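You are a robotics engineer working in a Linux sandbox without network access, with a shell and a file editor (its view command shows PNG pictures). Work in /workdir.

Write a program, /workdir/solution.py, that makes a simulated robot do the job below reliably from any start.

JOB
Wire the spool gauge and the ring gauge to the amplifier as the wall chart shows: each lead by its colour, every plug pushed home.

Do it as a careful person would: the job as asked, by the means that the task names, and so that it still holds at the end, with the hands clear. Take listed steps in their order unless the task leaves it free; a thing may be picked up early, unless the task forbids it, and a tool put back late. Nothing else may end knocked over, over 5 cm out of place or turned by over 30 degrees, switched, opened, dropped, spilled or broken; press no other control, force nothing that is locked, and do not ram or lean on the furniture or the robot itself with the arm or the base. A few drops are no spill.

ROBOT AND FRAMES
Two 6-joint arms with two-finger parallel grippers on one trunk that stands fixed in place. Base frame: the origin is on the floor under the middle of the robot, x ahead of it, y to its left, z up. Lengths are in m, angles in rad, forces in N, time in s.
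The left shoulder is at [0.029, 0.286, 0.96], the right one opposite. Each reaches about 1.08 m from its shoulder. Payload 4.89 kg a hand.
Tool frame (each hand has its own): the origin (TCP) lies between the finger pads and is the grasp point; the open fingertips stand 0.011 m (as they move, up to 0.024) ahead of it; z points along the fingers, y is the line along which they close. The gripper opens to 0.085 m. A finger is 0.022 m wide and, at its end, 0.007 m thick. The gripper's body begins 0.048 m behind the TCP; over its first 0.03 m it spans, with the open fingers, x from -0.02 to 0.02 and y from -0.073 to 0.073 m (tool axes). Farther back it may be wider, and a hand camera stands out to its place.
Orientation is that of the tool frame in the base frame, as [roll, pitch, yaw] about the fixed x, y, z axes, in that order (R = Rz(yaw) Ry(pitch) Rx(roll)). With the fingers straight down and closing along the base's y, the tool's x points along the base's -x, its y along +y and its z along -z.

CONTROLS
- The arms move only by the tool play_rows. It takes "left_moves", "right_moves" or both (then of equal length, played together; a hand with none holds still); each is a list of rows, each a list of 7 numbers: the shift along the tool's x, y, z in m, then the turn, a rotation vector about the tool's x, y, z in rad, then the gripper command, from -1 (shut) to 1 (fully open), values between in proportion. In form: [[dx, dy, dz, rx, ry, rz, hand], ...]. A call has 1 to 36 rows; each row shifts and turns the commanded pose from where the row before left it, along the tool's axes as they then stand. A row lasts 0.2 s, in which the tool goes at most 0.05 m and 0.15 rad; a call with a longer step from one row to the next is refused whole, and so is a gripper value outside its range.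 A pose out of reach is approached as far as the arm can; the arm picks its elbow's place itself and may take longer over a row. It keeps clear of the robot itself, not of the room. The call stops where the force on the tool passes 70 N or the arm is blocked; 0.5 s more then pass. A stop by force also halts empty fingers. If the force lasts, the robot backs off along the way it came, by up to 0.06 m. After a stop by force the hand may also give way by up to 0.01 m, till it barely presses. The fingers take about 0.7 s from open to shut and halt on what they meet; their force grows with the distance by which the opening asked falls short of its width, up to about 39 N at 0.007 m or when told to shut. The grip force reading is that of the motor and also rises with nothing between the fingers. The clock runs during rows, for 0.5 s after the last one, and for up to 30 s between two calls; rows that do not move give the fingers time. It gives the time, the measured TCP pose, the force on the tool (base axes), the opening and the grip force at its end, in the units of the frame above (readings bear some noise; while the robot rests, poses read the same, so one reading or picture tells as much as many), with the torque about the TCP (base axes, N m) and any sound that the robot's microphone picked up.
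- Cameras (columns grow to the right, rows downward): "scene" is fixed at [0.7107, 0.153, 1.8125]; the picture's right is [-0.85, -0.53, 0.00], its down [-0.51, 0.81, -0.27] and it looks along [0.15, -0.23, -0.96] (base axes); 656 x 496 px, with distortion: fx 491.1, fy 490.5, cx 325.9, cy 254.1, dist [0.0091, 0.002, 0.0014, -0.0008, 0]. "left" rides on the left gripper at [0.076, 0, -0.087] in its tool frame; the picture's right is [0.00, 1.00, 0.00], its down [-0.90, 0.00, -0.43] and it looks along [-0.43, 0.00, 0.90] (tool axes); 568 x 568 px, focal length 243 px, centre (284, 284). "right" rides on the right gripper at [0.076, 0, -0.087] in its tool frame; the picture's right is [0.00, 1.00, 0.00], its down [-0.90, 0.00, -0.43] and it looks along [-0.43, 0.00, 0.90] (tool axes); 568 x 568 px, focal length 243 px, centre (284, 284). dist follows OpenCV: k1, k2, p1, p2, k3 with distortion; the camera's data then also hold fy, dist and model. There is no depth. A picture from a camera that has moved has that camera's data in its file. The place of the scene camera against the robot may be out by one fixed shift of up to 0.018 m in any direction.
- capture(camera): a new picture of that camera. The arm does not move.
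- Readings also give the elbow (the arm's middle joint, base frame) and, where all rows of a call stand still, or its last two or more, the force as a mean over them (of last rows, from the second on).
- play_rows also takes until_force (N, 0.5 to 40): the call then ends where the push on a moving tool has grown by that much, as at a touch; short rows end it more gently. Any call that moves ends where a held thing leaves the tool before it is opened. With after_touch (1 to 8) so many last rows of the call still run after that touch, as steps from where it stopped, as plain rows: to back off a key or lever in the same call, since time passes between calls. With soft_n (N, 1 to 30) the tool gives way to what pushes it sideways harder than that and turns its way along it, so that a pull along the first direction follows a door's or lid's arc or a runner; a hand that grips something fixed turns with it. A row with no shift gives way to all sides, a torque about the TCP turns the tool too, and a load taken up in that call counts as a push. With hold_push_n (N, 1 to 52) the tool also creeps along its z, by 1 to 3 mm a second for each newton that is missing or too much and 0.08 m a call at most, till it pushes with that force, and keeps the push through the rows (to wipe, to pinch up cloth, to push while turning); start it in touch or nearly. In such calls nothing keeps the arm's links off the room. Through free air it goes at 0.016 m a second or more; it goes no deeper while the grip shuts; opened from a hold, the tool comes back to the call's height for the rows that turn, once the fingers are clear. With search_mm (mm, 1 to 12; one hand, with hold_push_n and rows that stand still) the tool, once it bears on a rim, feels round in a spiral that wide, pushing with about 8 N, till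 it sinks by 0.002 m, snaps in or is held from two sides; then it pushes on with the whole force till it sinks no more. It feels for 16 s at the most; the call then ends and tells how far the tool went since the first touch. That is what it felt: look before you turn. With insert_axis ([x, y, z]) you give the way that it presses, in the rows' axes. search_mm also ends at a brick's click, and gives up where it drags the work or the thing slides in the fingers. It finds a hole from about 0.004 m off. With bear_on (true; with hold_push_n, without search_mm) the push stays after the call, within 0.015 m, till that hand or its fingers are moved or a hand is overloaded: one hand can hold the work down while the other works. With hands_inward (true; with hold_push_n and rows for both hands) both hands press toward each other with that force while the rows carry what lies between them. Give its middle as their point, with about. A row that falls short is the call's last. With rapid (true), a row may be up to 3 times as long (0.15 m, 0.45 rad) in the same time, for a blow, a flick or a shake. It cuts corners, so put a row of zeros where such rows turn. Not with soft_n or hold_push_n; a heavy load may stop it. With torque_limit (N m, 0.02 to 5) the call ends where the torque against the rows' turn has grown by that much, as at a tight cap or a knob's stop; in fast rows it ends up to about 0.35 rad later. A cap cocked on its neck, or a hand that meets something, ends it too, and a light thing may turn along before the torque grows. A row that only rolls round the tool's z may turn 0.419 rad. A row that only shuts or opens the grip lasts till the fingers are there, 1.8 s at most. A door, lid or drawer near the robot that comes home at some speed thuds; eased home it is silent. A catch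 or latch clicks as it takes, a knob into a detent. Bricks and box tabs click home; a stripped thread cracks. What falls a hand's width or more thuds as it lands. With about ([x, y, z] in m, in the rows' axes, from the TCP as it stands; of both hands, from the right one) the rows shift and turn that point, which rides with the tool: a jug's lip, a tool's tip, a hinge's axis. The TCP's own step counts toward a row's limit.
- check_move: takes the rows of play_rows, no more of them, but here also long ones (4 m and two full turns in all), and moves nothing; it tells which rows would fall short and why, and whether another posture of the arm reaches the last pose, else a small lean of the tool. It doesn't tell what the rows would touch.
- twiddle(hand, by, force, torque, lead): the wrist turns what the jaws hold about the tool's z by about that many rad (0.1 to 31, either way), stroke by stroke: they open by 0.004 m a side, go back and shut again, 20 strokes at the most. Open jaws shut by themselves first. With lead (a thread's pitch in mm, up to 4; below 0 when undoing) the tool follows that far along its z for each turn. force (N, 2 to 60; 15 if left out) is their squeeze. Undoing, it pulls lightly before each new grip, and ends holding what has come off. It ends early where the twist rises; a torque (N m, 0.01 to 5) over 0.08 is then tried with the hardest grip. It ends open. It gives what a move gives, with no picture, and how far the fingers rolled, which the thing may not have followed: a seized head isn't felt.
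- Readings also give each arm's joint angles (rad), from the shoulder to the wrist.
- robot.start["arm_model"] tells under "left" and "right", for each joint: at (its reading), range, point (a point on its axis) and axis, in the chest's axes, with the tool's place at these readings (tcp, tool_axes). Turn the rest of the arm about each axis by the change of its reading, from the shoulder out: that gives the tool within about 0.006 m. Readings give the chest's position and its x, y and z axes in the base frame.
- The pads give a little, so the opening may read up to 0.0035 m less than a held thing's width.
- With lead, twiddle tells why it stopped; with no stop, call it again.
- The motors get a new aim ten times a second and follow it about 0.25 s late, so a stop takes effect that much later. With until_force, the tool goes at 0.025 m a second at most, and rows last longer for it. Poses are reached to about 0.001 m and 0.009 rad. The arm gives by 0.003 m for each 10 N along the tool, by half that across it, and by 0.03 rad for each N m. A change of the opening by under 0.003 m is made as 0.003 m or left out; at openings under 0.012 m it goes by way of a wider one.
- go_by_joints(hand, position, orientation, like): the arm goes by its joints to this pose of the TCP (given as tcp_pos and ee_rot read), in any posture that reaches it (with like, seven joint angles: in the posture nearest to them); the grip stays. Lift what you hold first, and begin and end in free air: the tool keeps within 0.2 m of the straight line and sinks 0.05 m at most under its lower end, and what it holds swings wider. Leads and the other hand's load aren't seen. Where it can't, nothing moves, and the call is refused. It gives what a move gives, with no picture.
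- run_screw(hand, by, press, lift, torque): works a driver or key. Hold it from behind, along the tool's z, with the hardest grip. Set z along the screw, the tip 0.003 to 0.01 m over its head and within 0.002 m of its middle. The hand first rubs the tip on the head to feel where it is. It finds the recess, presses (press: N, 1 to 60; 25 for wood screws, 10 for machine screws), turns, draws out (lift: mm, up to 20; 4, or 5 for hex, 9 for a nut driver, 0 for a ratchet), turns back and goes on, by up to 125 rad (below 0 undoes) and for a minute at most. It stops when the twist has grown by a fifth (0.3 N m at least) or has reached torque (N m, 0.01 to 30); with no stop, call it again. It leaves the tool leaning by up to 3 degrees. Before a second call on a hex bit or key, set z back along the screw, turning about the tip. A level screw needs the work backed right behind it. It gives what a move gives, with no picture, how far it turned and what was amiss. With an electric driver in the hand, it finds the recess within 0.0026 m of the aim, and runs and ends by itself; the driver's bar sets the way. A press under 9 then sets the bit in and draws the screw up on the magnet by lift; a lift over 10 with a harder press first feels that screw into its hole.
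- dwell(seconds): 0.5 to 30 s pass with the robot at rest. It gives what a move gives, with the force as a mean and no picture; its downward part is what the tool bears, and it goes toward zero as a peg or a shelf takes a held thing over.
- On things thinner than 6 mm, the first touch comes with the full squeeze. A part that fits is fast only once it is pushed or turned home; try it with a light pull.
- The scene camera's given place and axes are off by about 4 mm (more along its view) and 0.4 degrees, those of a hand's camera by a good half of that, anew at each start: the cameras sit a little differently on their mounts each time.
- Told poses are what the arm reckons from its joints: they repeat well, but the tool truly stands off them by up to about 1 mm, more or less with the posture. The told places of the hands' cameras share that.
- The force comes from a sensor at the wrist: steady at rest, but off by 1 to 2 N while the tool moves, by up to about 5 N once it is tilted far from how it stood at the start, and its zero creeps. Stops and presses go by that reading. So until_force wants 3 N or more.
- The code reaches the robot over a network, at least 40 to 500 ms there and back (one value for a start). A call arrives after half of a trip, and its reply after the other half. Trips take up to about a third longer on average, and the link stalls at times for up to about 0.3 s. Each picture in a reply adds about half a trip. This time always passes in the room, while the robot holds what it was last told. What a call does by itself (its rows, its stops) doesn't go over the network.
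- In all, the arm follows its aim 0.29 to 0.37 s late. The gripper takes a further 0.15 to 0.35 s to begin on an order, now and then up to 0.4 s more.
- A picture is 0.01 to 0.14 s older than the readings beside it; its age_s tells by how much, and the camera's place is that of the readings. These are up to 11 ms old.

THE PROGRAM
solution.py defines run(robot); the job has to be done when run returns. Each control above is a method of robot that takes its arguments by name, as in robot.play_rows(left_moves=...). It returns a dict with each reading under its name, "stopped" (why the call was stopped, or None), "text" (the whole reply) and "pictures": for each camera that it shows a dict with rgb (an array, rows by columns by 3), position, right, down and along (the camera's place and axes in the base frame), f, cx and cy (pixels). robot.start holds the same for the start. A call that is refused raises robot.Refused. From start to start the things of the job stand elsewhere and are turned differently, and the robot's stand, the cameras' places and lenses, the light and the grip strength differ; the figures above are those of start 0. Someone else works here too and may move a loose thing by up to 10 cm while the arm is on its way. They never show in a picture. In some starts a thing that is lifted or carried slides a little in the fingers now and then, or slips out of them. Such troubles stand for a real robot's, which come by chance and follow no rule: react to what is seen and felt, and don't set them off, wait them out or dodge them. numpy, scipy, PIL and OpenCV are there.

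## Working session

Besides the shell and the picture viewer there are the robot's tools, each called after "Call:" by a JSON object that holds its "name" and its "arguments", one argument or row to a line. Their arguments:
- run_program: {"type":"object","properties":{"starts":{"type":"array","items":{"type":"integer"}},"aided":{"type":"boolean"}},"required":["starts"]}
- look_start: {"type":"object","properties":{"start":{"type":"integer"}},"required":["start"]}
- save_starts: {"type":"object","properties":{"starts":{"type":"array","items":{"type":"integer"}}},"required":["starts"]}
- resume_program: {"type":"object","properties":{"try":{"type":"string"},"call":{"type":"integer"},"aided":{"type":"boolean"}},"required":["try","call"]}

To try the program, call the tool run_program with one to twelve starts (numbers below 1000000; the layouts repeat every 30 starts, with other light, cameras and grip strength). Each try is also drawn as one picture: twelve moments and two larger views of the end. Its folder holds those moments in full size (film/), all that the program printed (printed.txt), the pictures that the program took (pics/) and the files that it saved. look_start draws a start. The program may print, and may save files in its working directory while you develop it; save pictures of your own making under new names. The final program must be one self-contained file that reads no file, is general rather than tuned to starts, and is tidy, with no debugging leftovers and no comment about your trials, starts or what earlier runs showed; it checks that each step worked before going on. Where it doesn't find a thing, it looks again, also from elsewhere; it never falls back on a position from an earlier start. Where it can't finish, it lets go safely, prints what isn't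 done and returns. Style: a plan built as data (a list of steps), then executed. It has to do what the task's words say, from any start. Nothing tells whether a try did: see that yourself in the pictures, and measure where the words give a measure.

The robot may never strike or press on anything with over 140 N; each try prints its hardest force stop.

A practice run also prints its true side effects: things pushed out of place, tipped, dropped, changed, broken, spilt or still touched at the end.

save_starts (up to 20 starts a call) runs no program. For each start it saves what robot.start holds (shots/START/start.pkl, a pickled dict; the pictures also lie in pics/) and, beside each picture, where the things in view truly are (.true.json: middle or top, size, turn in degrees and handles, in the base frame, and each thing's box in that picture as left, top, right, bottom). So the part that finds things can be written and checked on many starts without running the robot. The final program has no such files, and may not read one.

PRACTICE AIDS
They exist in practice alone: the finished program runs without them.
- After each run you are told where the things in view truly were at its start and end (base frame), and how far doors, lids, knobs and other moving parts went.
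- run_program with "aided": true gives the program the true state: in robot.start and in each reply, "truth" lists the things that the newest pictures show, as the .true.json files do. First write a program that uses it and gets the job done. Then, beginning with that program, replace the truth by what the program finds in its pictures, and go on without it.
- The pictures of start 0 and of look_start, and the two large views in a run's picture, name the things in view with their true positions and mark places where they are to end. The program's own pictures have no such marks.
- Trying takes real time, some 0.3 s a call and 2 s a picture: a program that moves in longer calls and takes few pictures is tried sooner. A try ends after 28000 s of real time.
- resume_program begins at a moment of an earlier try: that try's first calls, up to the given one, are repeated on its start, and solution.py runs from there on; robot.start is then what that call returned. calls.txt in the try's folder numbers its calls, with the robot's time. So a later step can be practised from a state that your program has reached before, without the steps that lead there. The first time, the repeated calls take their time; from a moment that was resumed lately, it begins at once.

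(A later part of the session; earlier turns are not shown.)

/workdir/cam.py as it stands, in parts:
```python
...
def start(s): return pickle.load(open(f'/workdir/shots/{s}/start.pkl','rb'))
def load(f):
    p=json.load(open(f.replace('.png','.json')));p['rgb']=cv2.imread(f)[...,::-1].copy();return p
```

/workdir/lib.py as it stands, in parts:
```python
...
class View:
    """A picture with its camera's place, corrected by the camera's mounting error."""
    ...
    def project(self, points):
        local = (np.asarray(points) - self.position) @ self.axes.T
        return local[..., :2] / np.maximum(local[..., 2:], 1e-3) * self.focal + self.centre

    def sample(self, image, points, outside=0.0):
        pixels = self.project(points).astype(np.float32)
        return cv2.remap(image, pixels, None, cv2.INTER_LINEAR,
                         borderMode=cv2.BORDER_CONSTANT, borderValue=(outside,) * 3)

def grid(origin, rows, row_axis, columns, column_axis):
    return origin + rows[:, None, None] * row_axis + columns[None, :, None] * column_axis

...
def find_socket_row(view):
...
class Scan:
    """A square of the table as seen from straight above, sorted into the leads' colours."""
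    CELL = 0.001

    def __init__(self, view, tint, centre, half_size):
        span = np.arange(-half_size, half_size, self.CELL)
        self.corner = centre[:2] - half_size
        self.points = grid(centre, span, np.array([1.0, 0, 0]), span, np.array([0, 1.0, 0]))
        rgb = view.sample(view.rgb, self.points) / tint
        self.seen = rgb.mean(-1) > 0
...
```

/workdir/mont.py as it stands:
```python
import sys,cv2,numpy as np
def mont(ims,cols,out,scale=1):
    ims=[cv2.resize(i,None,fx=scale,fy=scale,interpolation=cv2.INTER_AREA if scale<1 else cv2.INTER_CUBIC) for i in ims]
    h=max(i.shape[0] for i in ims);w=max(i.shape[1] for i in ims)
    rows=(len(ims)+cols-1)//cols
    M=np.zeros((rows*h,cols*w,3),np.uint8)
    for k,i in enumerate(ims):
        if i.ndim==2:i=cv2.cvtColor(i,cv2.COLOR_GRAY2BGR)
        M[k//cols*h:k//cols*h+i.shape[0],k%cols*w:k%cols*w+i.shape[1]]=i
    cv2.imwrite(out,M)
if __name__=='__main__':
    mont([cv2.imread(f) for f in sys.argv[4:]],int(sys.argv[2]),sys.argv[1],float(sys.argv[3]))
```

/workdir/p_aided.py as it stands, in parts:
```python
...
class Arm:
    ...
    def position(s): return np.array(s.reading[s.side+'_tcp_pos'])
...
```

View /workdir/tmp/a.png

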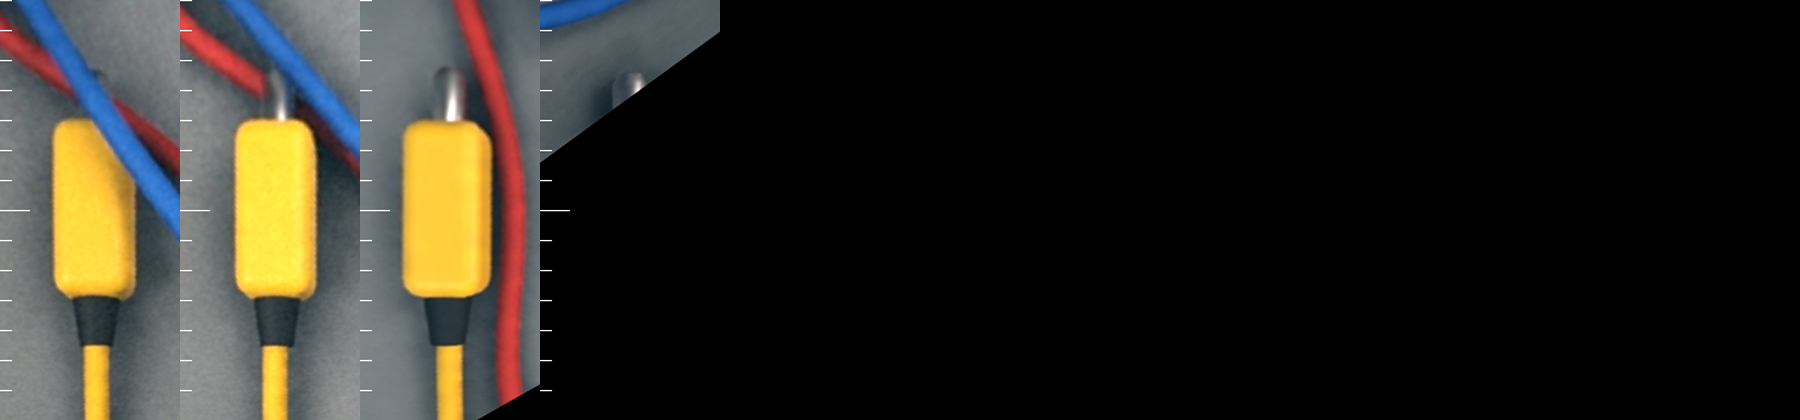

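```bash
cd /workdir; cat > p_see.py <<'EOF'

SHADES = {"red": (1.67, 0.52, 0.48), "yellow": (2.0, 1.48, 0.45), "green": (0.45, 1.25, 0.72), "blue": (0.39, 0.85, 1.42)}


def heading(yaw):
    return np.stack([np.cos(yaw), np.sin(yaw), np.zeros_like(yaw)], -1)


def ramp(value, low, high):
    return np.clip((value - low) / (high - low), 0, 1)


def chroma(rgb):
    return rgb - np.mean(rgb, -1, keepdims=True)


def colour_shares(rgb, ground):
    """For each lead colour, how much of each pixel has it; pixels and their ground are given in units of the mat's colour."""
    tone = chroma(rgb - ground)
    strength = np.linalg.norm(tone, axis=-1) + 1e-6
    shares = {}
    for colour, shade in SHADES.items():
        pure = chroma(np.array(shade))
        along = tone @ pure / np.linalg.norm(pure)
        shares[colour] = ramp(along / np.linalg.norm(pure), 0.12, 0.62) * ramp(along / strength, 0.84, 0.92)
    shares["white"] = ramp(rgb.mean(-1) / ground.mean(-1), 1.12, 1.6) * ramp(strength / rgb.mean(-1).clip(0.1), 0.35, 0.25)
    return shares


def patch(along, across):
    """Points on a rectangle, given by its ranges along and across a plug, as complex numbers."""
    along, across = (np.linspace(low, high, round((high - low) / 0.0015) + 1) for low, high in (along, across))
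    return (along[:, None] + 1j * across).ravel()


def both_sides(points):
    return np.concatenate([points, points.conj()])


BODY = patch((-0.014, 0.012), (-0.0052, 0.0052))
FLANKS = both_sides(patch((-0.013, 0.011), (0.007, 0.010)))
NOSE = patch((0.014, 0.017), (-0.005, 0.005))
BOOT = patch((-0.0215, -0.0175), (-0.001, 0.001))
TAIL = patch((-0.031, -0.026), (-0.0007, 0.0007))


class Scan:
    """A square of the table as seen from straight above, sorted into the leads' colours."""
    CELL = 0.001

    def __init__(self, view, mat_colour, centre, half_size):
        span = np.arange(-half_size, half_size, self.CELL)
        self.corner = complex(*(centre[:2] - half_size))
        self.nadir, self.height = complex(*view.position[:2]), view.position[2] - centre[2]
        points = grid(centre, span, np.array([1.0, 0, 0]), span, np.array([0, 1.0, 0]))
        self.places = points[..., 0] + 1j * points[..., 1]
        rgb = view.sample(view.rgb, points) / mat_colour
        self.seen = view.sees(points)
        ground = np.maximum(cv2.medianBlur((rgb * 80).clip(0, 255).astype(np.uint8), 35) / 80, 0.1)
        self.shares = {colour: share * self.seen for colour, share in colour_shares(rgb, ground).items()}
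        self.dark = ramp(rgb.mean(-1) / ground.mean(-1), 0.9, 0.6) * self.seen

    def mean(self, image, places, yaws, points, outline=False):
        """The image's mean over points laid out round each place; an outline grows as the plug is seen aslant."""
        turns = np.exp(1j * np.reshape(yaws, (-1, 1)))
        places = np.reshape(places, (-1, 1))
        if outline:
            slant = (places - self.nadir) / self.height / turns
            points = points.real * (1 + 0.33 * abs(slant.real)) + 1j * points.imag * (1 + 0.75 * abs(slant.imag))
        cells = (places + turns * points - self.corner) / self.CELL
        return ndimage.map_coordinates(image, [cells.real, cells.imag], order=1).mean(1)

    def plug_scores(self, colour, places, yaws):
        own = self.shares[colour]
        body, flanks, nose = (self.mean(own, places, yaws, part, True) for part in (BODY, FLANKS, NOSE))
        boot = self.mean(np.clip(self.dark - own, 0, 1), places, yaws, BOOT)
        tail = self.mean(own, places, yaws, TAIL)
        return body * (1 - 0.7 * flanks) * (1 - 0.3 * nose) * (0.5 + 0.5 * boot) * (0.6 + 0.4 * tail)

    def plugs(self, colour):
        """The plugs of this colour, the surest first."""
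        filled = ndimage.uniform_filter(self.shares[colour], 9)[::2, ::2]
        places = self.places[::2, ::2][filled > 0.6][:1200]
        places, yaws = (part.ravel() for part in np.meshgrid(places, np.radians(np.arange(-180, 180, 12))))
        scores = np.append(self.plug_scores(colour, places, yaws), 0)
        found = []
        while scores.max() > 0.3:
            place, yaw = places[scores.argmax()], yaws[scores.argmax()]
            for size in (1, 0.4):
                shifts, turns = np.meshgrid(patch((-0.003, 0.003), (-0.003, 0.003)), np.linspace(-0.15, 0.15, 7))
                near = self.plug_scores(colour, place + size * shifts, yaw + size * turns)
                place, yaw = place + size * shifts.flat[near.argmax()], yaw + size * turns.flat[near.argmax()]
            found.append((near.max(), place, yaw))
            offsets = (places - place) * np.exp(-1j * yaw)
            scores[scores.argmax()] = 0
            scores[:-1][(abs(offsets.real) < 0.022) & (abs(offsets.imag) < 0.010)] = 0
        return found
EOF
python - <<'EOF'
s=open('/workdir/p_base.py').read()
s=s.replace('''    def sample(self, image, points, outside=0.0):
        pixels = self.project(points).astype(np.float32)
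        return cv2.remap(image, pixels, None, cv2.INTER_LINEAR,
                         borderMode=cv2.BORDER_CONSTANT, borderValue=(outside,) * 3)
''','''    def sees(self, points):
        return np.all(abs(self.project(points) - self.centre) < self.centre - 1, axis=-1)

    def sample(self, image, points):
        pixels = self.project(points).astype(np.float32)
        return cv2.remap(image, pixels, None, cv2.INTER_LINEAR, borderMode=cv2.BORDER_REPLICATE)
''')
open('/workdir/p_base.py','w').write(s)
EOF
cat p_base.py p_see.py > lib.py
cat > t_see.py <<'EOF'
import pickle,glob,sys,time
from lib import *
np.set_printoptions(precision=2,suppress=True,linewidth=200)
def tint(v,row):
    P=grid(row[:3]*[1,1,0]+[0,0,0.74],np.arange(-0.24,-0.03,0.003),np.array([1.,0,0]),np.arange(-0.24,0.3,0.003),np.array([0,1.,0]))
    return np.median(v.sample(v.rgb,P)[v.sees(P)],0)
E={'over':[],'pre':[]};FP=[];MISS=[];Y=[]
for f in sorted(sum([glob.glob(a+'/log.pkl') for a in sys.argv[1:]],[])):
    L=pickle.load(open(f,'rb'));row=find_socket_row(View(L[0]['pic']))[1] if 'row' not in L[0] else L[0]['row']
    for k,e in enumerate(L):
        tag=e['tag'].split()[0]
        if tag not in E:continue
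        v=View(e['pic'],e['mount']);T=tint(v,row)
        c=np.array([row[0]-0.14,e['tcp'][1],0.746]) if tag=='over' else np.array([*e['tcp'][:2],0.746])
        h=0.17 if tag=='over' else 0.06
        t0=time.time();s=Scan(v,T,c,h)
        for col in ['red','yellow','blue','green','white']:
            if tag=='pre' and col!=e['tag'].split()[1]:continue
            tr=[np.array([*t['centre'],np.radians(t['yaw']-90)]) for t in e['truth'] if t['name']==col+' plug']
            F=[(sc,np.array([p.real,p.imag,y])) for sc,p,y in s.plugs(col) if p.real<row[0]-0.012]
            for sc,p in F:
                d=[np.linalg.norm(p[:2]-t[:2]) for t in tr]
                if not d or min(d)>0.012: FP.append((round(float(sc),2),f[5:-8],k,col,p-[row[0],row[1],0]));continue
                t=tr[np.argmin(d)]
                if tag=='pre' and np.abs(t[:2]-c[:2]).max()>0.02:continue
                w=lambda a:np.degrees((a+np.pi)%(2*np.pi)-np.pi)
                er=[sc,*(p[:2]-t[:2])*1000,w(p[2]-t[3]),t[2]]
                E[tag].append(er)
                if abs(er[3])>15 or sc<0.5:Y.append((f[5:-8],k,col,np.array(er)))
            for t in tr:
                if t[2]<0.76 and np.abs(t[:2]-c[:2]).max()<h-0.035 and not any(np.linalg.norm(p[1][:2]-t[:2])<0.012 for p in F):MISS.append((f[5:-8],k,col,t))
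for k,a in E.items():
    if a:print(k,len(a),'\n',np.percentile(a,[0,5,50,95,100],axis=0))
FP.sort(key=lambda a:-a[0])
for n,A in (('Y',Y),('FP',FP),('MISS',MISS)):
    print(n,len(A));[print('  ',*a) for a in A[:10]]
EOF
python t_see.py 'runs/009*' > tmp/o1 & python t_see.py 'runs/008*'; wait; cat tmp/o1
```

```text
over 143 
 [[   0.36    0.     -3.6  -178.43    0.75]
 [   0.42    0.4    -1.69   -2.54    0.75]
 [   0.78    1.6    -0.1     0.56    0.75]
 [   0.93    3.77    1.69    4.96    0.75]
 [   0.95   10.1     4.7    94.28    0.77]]
pre 38 
 [[ 0.38  0.   -3.8  -1.14  0.75]
 [ 0.51  0.29 -2.2  -0.75  0.75]
 [ 0.82  2.4  -0.55  0.27  0.75]
 [ 0.87  3.6   1.93  1.45  0.75]
 [ 0.88  3.8   2.7   9.14  0.75]]
Y 21
   008_start0 13 yellow [0.46 2.4  0.6  2.28 0.75]
   008_start0 25 yellow [0.49 3.   0.3  2.28 0.75]
   008_start0 31 red [0.36 4.5  0.1  1.01 0.75]
   008_start0 49 yellow [ 0.58  8.4  -3.6  94.28  0.75]
   008_start0 65 green [ 0.44  0.9  -0.2  -1.99  0.75]
   008_start0 71 green [ 0.48  2.1  -0.7  -3.14  0.75]
   008_start17 50 green [ 0.46  1.5  -1.5   0.28  0.75]
   008_start23 26 red [ 0.38  1.2  -0.8   9.14  0.75]
   008_start23 49 red [ 0.61  1.4  -0.2  18.43  0.75]
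   008_start23 50 green [ 0.43  0.3  -1.5  -0.88  0.75]
FP 8
   0.59 008_start23 68 white [-0.01 -0.23 -0.24]
   0.57 008_start23 74 white [-0.01 -0.23 -0.3 ]
   0.34 008_start0 50 white [-0.21 -0.28 -0.4 ]
   0.34 008_start23 43 yellow [-0.04  0.23 -2.99]
   0.33 008_start17 31 blue [-0.04  0.18 -2.88]
   0.33 008_start17 37 blue [-0.04  0.18 -3.1 ]
   0.32 008_start0 71 white [-0.04 -0.04 -2.93]
   0.32 008_start17 43 blue [-0.04  0.18 -2.93]
MISS 13
   008_start0 19 red [0.75 0.14 0.75 0.07]
   008_start0 25 red [0.75 0.14 0.75 0.07]
   008_start0 26 red [0.75 0.14 0.75 0.07]
   008_start17 51 green [ 0.84 -0.07  0.75 -0.45]
   008_start23 19 red [0.75 0.07 0.75 0.  ]
   008_start23 31 red [0.82 0.17 0.75 0.1 ]
   008_start23 62 white [ 0.78 -0.18  0.75  0.23]
   008_start3 26 red [ 0.78  0.28  0.75 -0.3 ]
   008_start3 31 blue [ 0.84  0.21  0.75 -1.26]
   008_start3 37 blue [ 0.84  0.21  0.75 -1.26]
over 293 
 [[  0.37  -2.7  -11.    -4.85   0.75]
 [  0.6   -1.    -5.04  -2.2    0.75]
 [  0.8    1.1   -0.6   -0.14   0.75]
 [  0.91   4.22   2.24   1.99   0.75]
 [  0.94   6.6    4.5    2.71   0.75]]
Y 4
   009_start16 1 red [  0.37   0.3  -11.    -3.71   0.75]
   009_start4 4 green [ 0.48  1.2   1.7  -1.28  0.75]
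   009_start5 5 green [ 0.46 -0.4  -0.1  -2.29  0.75]
   009_start8 3 yellow [ 0.42 -0.1   0.6  -4.85  0.75]
FP 6
   0.44 009_start8 5 white [-0.18 -0.28 -0.25]
   0.36 009_start13 5 white [-0.21 -0.28 -0.29]
   0.36 009_start2 4 white [-0.28 -0.15  1.75]
   0.35 009_start15 5 white [-0.22 -0.28 -0.33]
   0.34 009_start4 5 white [-0.11 -0.28 -0.16]
   0.34 009_start8 5 white [-0.22 -0.28  2.93]
MISS 0
```

```bash
cd /workdir; cat > t_crop.py <<'EOF'
import pickle,sys
from lib import *
from mont import mont
from t_util import tint
cases=[('008_start0',13,'yellow'),('008_start0',19,'red'),('008_start0',65,'green'),('008_start17',50,'green'),('008_start23',19,'red'),('008_start23',62,'white'),('009_start4',4,'green'),('009_start5',5,'green')]
ims=[];ims2=[]
for r,k,col in cases:
    L=pickle.load(open(f'runs/{r}/log.pkl','rb'));e=L[k];v=View(e['pic'],e['mount']);row=find_socket_row(View(L[0]['pic']))[1]
    tr=[t['centre'] for t in e['truth'] if t['name']==col+' plug' and t['centre'][2]<0.76]
    c=np.mean(tr,0);s=Scan(v,tint(v,row),c,0.055)
    P=np.stack([s.places.real,s.places.imag,0*s.places.real+c[2]],-1)
    ims.append(v.sample(v.rgb,P)[::-1,::-1,::-1].clip(0,255).astype(np.uint8))
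    ims2.append((np.stack([s.dark,s.shares[col],s.shares[col]],-1)[::-1,::-1]*255).astype(np.uint8))
mont(ims+ims2,8,'tmp/a.png',2)
EOF
cat > t_util.py <<'EOF'
from lib import *
def tint(v,row):
    P=grid(row[:3]*[1,1,0]+[0,0,0.74],np.arange(-0.24,-0.03,0.003),np.array([1.,0,0]),np.arange(-0.24,0.3,0.003),np.array([0,1.,0]))
    return np.median(v.sample(v.rgb,P)[v.sees(P)],0)
EOF
python t_crop.py
```

```text
(no output)
```

View /workdir/tmp/a.png

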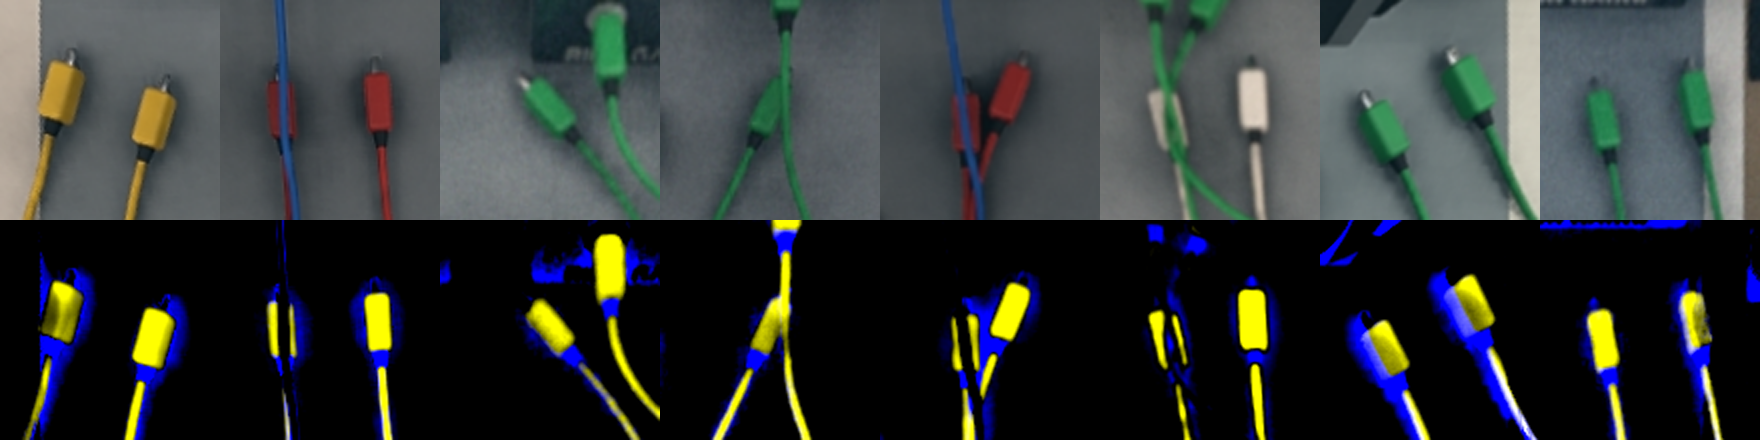

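```bash
cd /workdir; python - <<'EOF'
s=open('p_see.py').read()
a=s.index('def chroma');b=s.index('def patch')
s=s[:a]+'''def chroma(rgb):
    """How far and which way colours lie from grey, much the same in light and shade."""
    grey = np.mean(rgb, -1, keepdims=True)
    return (rgb - grey) / (grey + 0.15)


def colour_shares(rgb, ground):
    """For each lead colour, how much of each pixel has it; the pixels and the brightness round them count the mat as 1."""
    tone = chroma(rgb)
    strength = np.linalg.norm(tone, axis=-1) + 1e-6
    shares = {}
    for colour, shade in SHADES.items():
        pure = chroma(np.array(shade))
        along = tone @ pure / np.linalg.norm(pure)
        shares[colour] = ramp(along / np.linalg.norm(pure), 0.3, 0.75) * ramp(along / strength, 0.84, 0.92)
    shares["white"] = ramp(rgb.mean(-1) / ground, 1.12, 1.6) * ramp(strength, 0.35, 0.25)
    return shares


'''+s[b:]
s=s.replace("ground = np.maximum(cv2.medianBlur((rgb * 80).clip(0, 255).astype(np.uint8), 35) / 80, 0.1)","ground = np.maximum(cv2.medianBlur((rgb.mean(-1) * 80).clip(0, 255).astype(np.uint8), 35) / 80, 0.1)")
s=s.replace("ramp(rgb.mean(-1) / ground.mean(-1), 0.9, 0.6)","ramp(rgb.mean(-1) / ground, 0.9, 0.6)")
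open('p_see.py','w').write(s)
EOF
cat p_base.py p_see.py > lib.py; python t_see.py 'runs/009*' > tmp/o1 & python t_see.py 'runs/008*'; wait; cat tmp/o1
python - <<'EOF'
import pickle,glob,json,numpy as np
np.set_printoptions(precision=3,suppress=True,linewidth=200)
f=glob.glob('/workdir/shots/0/pics/*scene*.true.json')[0]
T=json.load(open(f));T=T if isinstance(T,list) else list(T.values())[0]
print([ (t['name']) for t in T])
EOF
```

```text
over 146 
 [[   0.35   -0.6    -3.3  -177.28    0.75]
 [   0.57    0.4    -1.5    -2.51    0.75]
 [   0.87    1.75   -0.15    0.57    0.75]
 [   0.93    3.98    1.53    3.69    0.75]
 [   0.94    9.9     7.5   165.14    0.77]]
pre 38 
 [[ 0.44  0.2  -3.2  -1.16  0.75]
 [ 0.67  0.86 -1.77 -1.02  0.75]
 [ 0.86  2.4  -0.6   0.27  0.75]
 [ 0.89  3.6   1.93  1.42  0.75]
 [ 0.9   3.8   2.7   1.73  0.75]]
Y 11
   008_start0 31 red [0.35 3.9  0.1  0.44 0.75]
   008_start0 43 blue [  0.39   1.     7.5  165.14   0.77]
   008_start0 49 yellow [ 0.73  9.   -3.3  94.85  0.75]
   008_start23 49 red [ 0.6   1.4  -0.2  18.43  0.75]
   008_start3 19 red [ 0.4   1.4  -0.7   5.    0.75]
   008_start3 25 red [ 0.41  1.4  -0.4   5.    0.75]
   008_start3 49 yellow [   0.93    3.     -0.6  -173.58    0.75]
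   008_start3 49 yellow [   0.87    1.1    -0.6  -177.28    0.75]
   008_start3 56 green [ 0.46 -0.6   1.1  -0.86  0.75]
   008_start3 63 white [0.44 3.5  2.1  0.7  0.75]
FP 18
   0.59 008_start23 68 white [-0.01 -0.23 -0.24]
   0.57 008_start23 74 white [-0.01 -0.23 -0.3 ]
   0.45 008_start3 31 yellow [-0.13  0.27 -3.12]
   0.44 008_start23 26 red [-0.12  0.17  2.86]
   0.43 008_start0 43 yellow [-0.1   0.22 -2.67]
   0.43 008_start0 44 yellow [-0.1   0.22 -2.65]
   0.37 008_start17 31 blue [-0.04  0.18 -2.86]
   0.37 008_start17 43 blue [-0.04  0.18 -2.89]
   0.37 008_start23 25 yellow [-0.23  0.21  2.41]
   0.36 008_start0 50 white [-0.21 -0.28 -0.4 ]
MISS 12
   008_start0 19 red [0.75 0.14 0.75 0.07]
   008_start0 25 red [0.75 0.14 0.75 0.07]
   008_start0 26 red [0.75 0.14 0.75 0.07]
   008_start23 19 red [0.75 0.07 0.75 0.  ]
   008_start23 26 red [0.75 0.07 0.75 0.  ]
   008_start23 31 red [0.82 0.17 0.75 0.1 ]
   008_start23 62 white [ 0.78 -0.18  0.75  0.23]
   008_start3 26 red [ 0.78  0.28  0.75 -0.3 ]
   008_start3 31 blue [ 0.84  0.21  0.75 -1.26]
   008_start3 37 blue [ 0.84  0.21  0.75 -1.26]
over 303 
 [[  0.38  -3.   -10.9   -9.72   0.75]
 [  0.69  -1.    -4.88  -1.84   0.75]
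 [  0.86   1.    -0.5    0.     0.75]
 [  0.93   4.4    2.19   1.72   0.75]
 [  0.95   6.     6.1   13.     0.75]]
Y 4
   009_start16 4 green [ 0.49 -0.1   6.1  13.    0.75]
   009_start2 1 red [0.43 4.4  1.9  3.85 0.75]
   009_start2 4 green [ 0.38 -0.1  -2.7  -0.73  0.75]
   009_start5 5 blue [ 0.41 -0.4  -6.3  -6.83  0.75]
FP 21
   0.5 009_start13 5 yellow [-0.13 -0.33  2.08]
   0.5 009_start15 5 yellow [-0.13 -0.33  2.08]
   0.47 009_start8 5 white [-0.18 -0.28 -0.22]
   0.46 009_start5 5 yellow [-0.13 -0.33  2.02]
   0.46 009_start9 5 yellow [-0.13 -0.33  2.03]
   0.45 009_start17 5 yellow [-0.13 -0.33  2.08]
   0.45 009_start6 5 yellow [-0.13 -0.33  2.06]
   0.44 009_start12 5 yellow [-0.13 -0.33  2.13]
   0.44 009_start16 5 yellow [-0.12 -0.33  1.98]
   0.39 009_start2 5 yellow [-0.13 -0.34  2.1 ]
MISS 0Traceback (most recent call last):
  File "<stdin>", line 5, in <module>
TypeError: 'float' object is not iterable
```

```bash
cd /workdir; cat > t_reach.py <<'EOF'
import pickle,glob,json,numpy as np
from scipy.spatial.transform import Rotation as Rot
from scipy.optimize import least_squares
np.set_printoptions(precision=3,suppress=True,linewidth=200)
def truth(s):
    f=glob.glob(f'/workdir/shots/{s}/pics/*scene*.true.json')[0]
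    T=json.load(open(f));return [v for v in T.values() if isinstance(v,list) and v and isinstance(v[0],dict)][0]
S=pickle.load(open('shots/0/start.pkl','rb'));M=S['arm_model']['left']
if __name__=='__main__':
    print(M)
    print([t for t in truth(0) if 'amplifier' in t['name']])
EOF
python t_reach.py | cut -c1-1500
```

```text
{'at': [0.22724, 0.05934, 0.0, 1.52053, 1.58214, 1.5701, 0.22794], 'range': [[-2.96706, 2.96706], [-1.65806, 1.95477], [0.0, 0.0], [0.03491, 2.86234], [-1.15192, 4.76475], [-2.96706, 2.96706], [-3.05433, 3.05433]], 'point': [[0.06, 0.42, 0.0], [0.0289, 0.2855, 0.0], [0.0289, 0.2855, 0.0], [0.083, 0.4075, 0.4243], [0.4649, 0.3192, 0.4207], [0.4363, 0.1954, 0.4207], [0.5339, 0.1728, 0.3209]], 'axis': [[0.0, 0.0, -1.0], [0.2254, 0.9743, 0.0], [0.0, 0.0, 0.0], [0.2254, 0.9743, 0.0], [-0.2254, -0.9743, 0.0], [0.9743, -0.2254, 0.0023], [-0.002, 0.0013, 1.0]], 'slides': [False, False, False, False, False, False, False], 'tcp': [0.5342, 0.1726, 0.1789], 'tool_axes': [[-1.0, -0.0006, -0.002], [-0.0006, 1.0, -0.0013], [0.002, -0.0013, -1.0]]}
[]
```

```bash
cd /workdir; cat >> t_reach.py <<'EOF'
def fk(q):
    R=Rot.identity();t=np.zeros(3)
    for p,a,d in zip(M['point'],M['axis'],q-np.array(M['at'])):
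        r=Rot.from_rotvec(np.array(a)*d);p=np.array(p)
        t=t+R.apply(p-r.apply(p));R=R*r
    return R.apply(M['tcp'])+t+[0,0,0.96],R*Rot.from_matrix(np.array(M['tool_axes']).T)
def ik(p,R):
    def res(q):
        a,b=fk(q);return np.r_[a-p,0.3*(b.inv()*R).as_rotvec()]
    lo,hi=np.array(M['range']).T;lo[2]=-1;hi[2]=1
    r=least_squares(res,np.array(M['at']),bounds=(lo,hi));return np.linalg.norm(r.fun),r.x
hr=lambda yaw,tilt:Rot.from_euler("ZY",[yaw,np.pi-np.radians(tilt)])
if __name__=='__main__':
    print([t['name'] for t in truth(0)])
    out=[]
    for s in range(30):
        T=truth(s);a=[t for t in T if 'amp' in t['name']]
        out.append(a[0]['centre'] if a else None)
    print(out)
    for x in (0.85,0.88,0.9):
        for tilt in (0,15,25):
            print(x,tilt,[ (y,round(ik([x,y,z],hr(0,tilt))[0]*1000),round(ik([x,y,z],hr(0,tilt))[1][3],2).item()) for y in (-0.05,-0.1,-0.15,-0.2) for z in [0.793 if tilt else 0.9]])
EOF
python t_reach.py | tail -n +3 | cut -c1-1500; ls shots/0/pics; python -c "
import json,glob
for f in glob.glob('/workdir/shots/0/pics/*.true.json'):
    T=json.load(open(f));print(f,{k:(v if not isinstance(v,list) else [t.get('name') if isinstance(t,dict) else t for t in v]) for k,v in T.items()})"
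```

```text
['yellow lead', 'yellow plug', 'yellow plug', 'red lead', 'red plug', 'red plug', 'blue lead', 'blue plug', 'blue plug', 'white lead', 'white plug', 'white plug', 'green lead', 'green plug', 'green plug', 'brass end stop']
[None, None, None, None, None, None, None, None, None, None, None, None, None, None, None, None, None, None, None, None, None, None, None, None, None, None, None, None, None, None]
0.85 0 [(-0.05, 10, 0.03), (-0.1, 29, 0.03), (-0.15, 51, 0.03), (-0.2, 73, 0.03)]
0.85 15 [(-0.05, 0, 0.75), (-0.1, 0, 0.54), (-0.15, 1, 0.03), (-0.2, 26, 0.03)]
0.85 25 [(-0.05, 0, 0.93), (-0.1, 0, 0.76), (-0.15, 0, 0.51), (-0.2, 5, 0.03)]
0.88 0 [(-0.05, 29, 0.03), (-0.1, 48, 0.03), (-0.15, 69, 0.03), (-0.2, 91, 0.03)]
0.88 15 [(-0.05, 0, 0.56), (-0.1, 0, 0.2), (-0.15, 20, 0.03), (-0.2, 45, 0.03)]
0.88 25 [(-0.05, 0, 0.78), (-0.1, 0, 0.57), (-0.15, 0, 0.17), (-0.2, 24, 0.03)]
0.9 0 [(-0.05, 42, 0.03), (-0.1, 61, 0.03), (-0.15, 82, 0.03), (-0.2, 104, 0.03)]
0.9 15 [(-0.05, 0, 0.38), (-0.1, 10, 0.03), (-0.15, 33, 0.03), (-0.2, 58, 0.03)]
0.9 25 [(-0.05, 0, 0.66), (-0.1, 0, 0.41), (-0.15, 11, 0.03), (-0.2, 37, 0.03)]
000_left.json
000_left.png
000_left.true.json
000_right.json
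000_right.png
000_right.true.json
000_scene.json
000_scene.png
000_scene.true.json
/workdir/shots/0/pics/000_scene.true.json {'time_s': 0.0, 'things': ['yellow lead', 'yellow plug', 'yellow plug', 'red lead', 'red plug', 'red plug', 'blue lead', 'blue plug', 'blue plug', 'white lead', 'white plug', 'white plug', 'green lead', 'green plug', 'green plug', 'brass end stop']}
/workdir/shots/0/pics/000_right.true.json {'time_s': 0.0, 'things': ['yellow lead', 'yellow plug', 'yellow plug', 'red lead', 'red plug', 'red plug', 'blue lead', 'blue plug', 'blue plug', 'white lead', 'white plug', 'white plug', 'green lead', 'green plug', 'green plug', 'brass end stop']}
/workdir/shots/0/pics/000_left.true.json {'time_s': 0.0, 'things': ['yellow lead', 'yellow plug', 'yellow plug', 'red lead', 'red plug', 'red plug', 'blue lead', 'blue plug', 'blue plug', 'white lead', 'white plug', 'white plug', 'green lead', 'green plug', 'green plug', 'brass end stop']}
```

```bash
cd /workdir; python - <<'EOF'
import numpy as np,pickle
from t_reach import truth
rows={}
for s in range(30):
    T=truth(s);b=[t for t in T if t['name']=='brass end stop']
    c=np.array(b[0]['centre']) if b else None
    rows[s]=(c[0]+0.13,c[1]+0.33) if b else None
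    if not b: print(s,None);continue
    P=[]
    for col in('yellow','red','blue','white','green'):
        p=sorted([t for t in T if t['name']==col+' plug'],key=lambda t:-t['centre'][1])
        P.append(col[0]+':'+' '.join('%4d,%4d'%((t['centre'][0]-rows[s][0])*1000,(t['centre'][1]-rows[s][1])*1000) for t in p))
    print('%2d %.2f %6.3f'%(s,*rows[s]),' '.join(P))
pickle.dump(rows,open('tmp/rows.pkl','wb'))
EOF
```

```text
 0 0.85 -0.045 y: -74, 299  -87, 253 r: -98, 180  -94, 131 b: -43,  66  -50,  19 w:-110, -66 -115,-113 g:-105,-190  -94,-237
 1 0.85  0.005 y: -97, 269 -105, 222 r: -42, 132  -42,  83 b:-122,  48 -121,   0 w:-107, -77 -107,-125 g:-134,-189 -134,-237
 2 0.85  0.005 y:-118, 225 -118, 177 r:-110, 112 -114,  65 b: -85,  28  -79, -18 w: -88, -81  -72,-128 g:-113,-196 -138,-237
 3 0.85  0.105 y:-122, 269 -102, 224 r: -69, 174  -83, 127 b: -61,  84  -55,  37 w:-111, -83 -100,-122 g: -82,-204 -117,-244
4 None
 5 0.85 -0.045 y:-100, 253  -94, 205 r: -86, 135  -93,  88 b: -99,  28  -92, -18 w: -94, -75 -106,-122 g: -60,-216  -50,-263
 6 0.85  0.005 y: -81, 263  -88, 215 r:-148, 120 -153,  73 b: -66,  16  -53, -29 w:-132, -65 -121,-112 g: -54, -85  -34,-128
 7 0.80  0.105 y: -69, 296  -50, 252 r:-128, 119 -143,  72 b: -51,  86  -46,  37 w: -80, -32  -72, -79 g:-114,-177 -118,-225
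 8 0.85  0.005 y:-153, 251 -158, 203 r:-133, 111 -158,  69 b: -56, 135  -49,  88 w: -92, -68 -102,-115 g:-136,-208 -124,-255
 9 0.85  0.055 y: -80, 250  -84, 202 r:-145, 126 -128,  81 b:-115,  10 -123, -36 w: -65, -91  -74,-138 g: -43,-181  -50,-227
10 0.90 -0.095 y: -51, 252  -79, 212 r: -85, 114 -105,  71 b: -78,   9  -88, -37 w: -85, -82  -74,-129 g: -99,-199  -86,-244
11 0.80  0.005 y: -53, 316  -54, 268 r: -97, 128  -92,  80 b: -55,  17  -52, -29 w:-114, -33 -112, -81 g: -89,-203 -110,-247
12 0.85  0.005 y:-159, 242 -153, 195 r:-129, 132 -121,  86 b: -72,  34  -87, -11 w:-120, -53 -129,-101 g: -59,-124  -71,-171
13 0.85  0.055 y: -45, 266  -72, 226 r: -90, 133  -66,  91 b:-104,   9 -129, -32 w: -95, -87  -81,-133 g:-107,-197 -100,-246
14 0.85  0.055 y:-106, 286  -97, 239 r:-106, 173  -99, 126 b: -46,  62  -42,  14 w:-135, -48 -136, -97 g: -54,-227  -79,-269
15 None
16 0.85 -0.045 y:-123, 271 -126, 222 r: -51, 117  -74,  76 b: -92,  23  -85, -22 w: -90,-107 -107,-145 g:-105,-197 -117,-244
17 None
18 0.85 -0.045 y: -92, 252 -117, 211 r: -71, 132  -82,  92 b:-106,  41 -130,   0 w:-109, -65 -122,-112 g: -54,-169  -68,-215
19 0.80  0.055 y:-123, 278 -125, 229 r:-100, 172  -83, 125 b: -88,  33 -114,  -7 w: -48, -13  -57, -60 g: -94,-166  -94,-215
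20 0.80  0.105 y:-131, 275 -130, 227 r: -56, 154  -60, 105 b: -86,  10 -112, -29 w:-111, -97 -118,-145 g:-133,-180 -124,-227
21 None
22 None
23 0.85 -0.095 y:-166, 229 -190, 188 r:-101, 169  -81, 126 b: -85,  49 -109,   8 w: -74, -84  -60,-130 g: -50,-225  -78,-265
24 None
25 None
26 0.85  0.005 y: -53, 287  -63, 240 r: -72, 163  -91, 120 b: -78,  59  -86,  11 w:-151,   8 -149, -39 g:-122,-204 -127,-252
27 0.85  0.005 y:-143, 274 -127, 228 r:-123, 154 -103, 110 b:-117,  21 -129, -24 w: -70, -81  -81,-128 g:-142,-187 -125,-232
28 0.85  0.005 y: -83, 229 -104, 186 r: -58, 121  -82,  80 b: -87,   3  -73, -42 w: -69,-104  -63,-151 g:-154,-167 -170,-211
29 0.80  0.005 y:-112, 243 -110, 195 r:-119, 136 -109,  90 b: -80,   7  -89, -36 w: -63, -87  -61,-131 g: -80,-181  -72,-228
```

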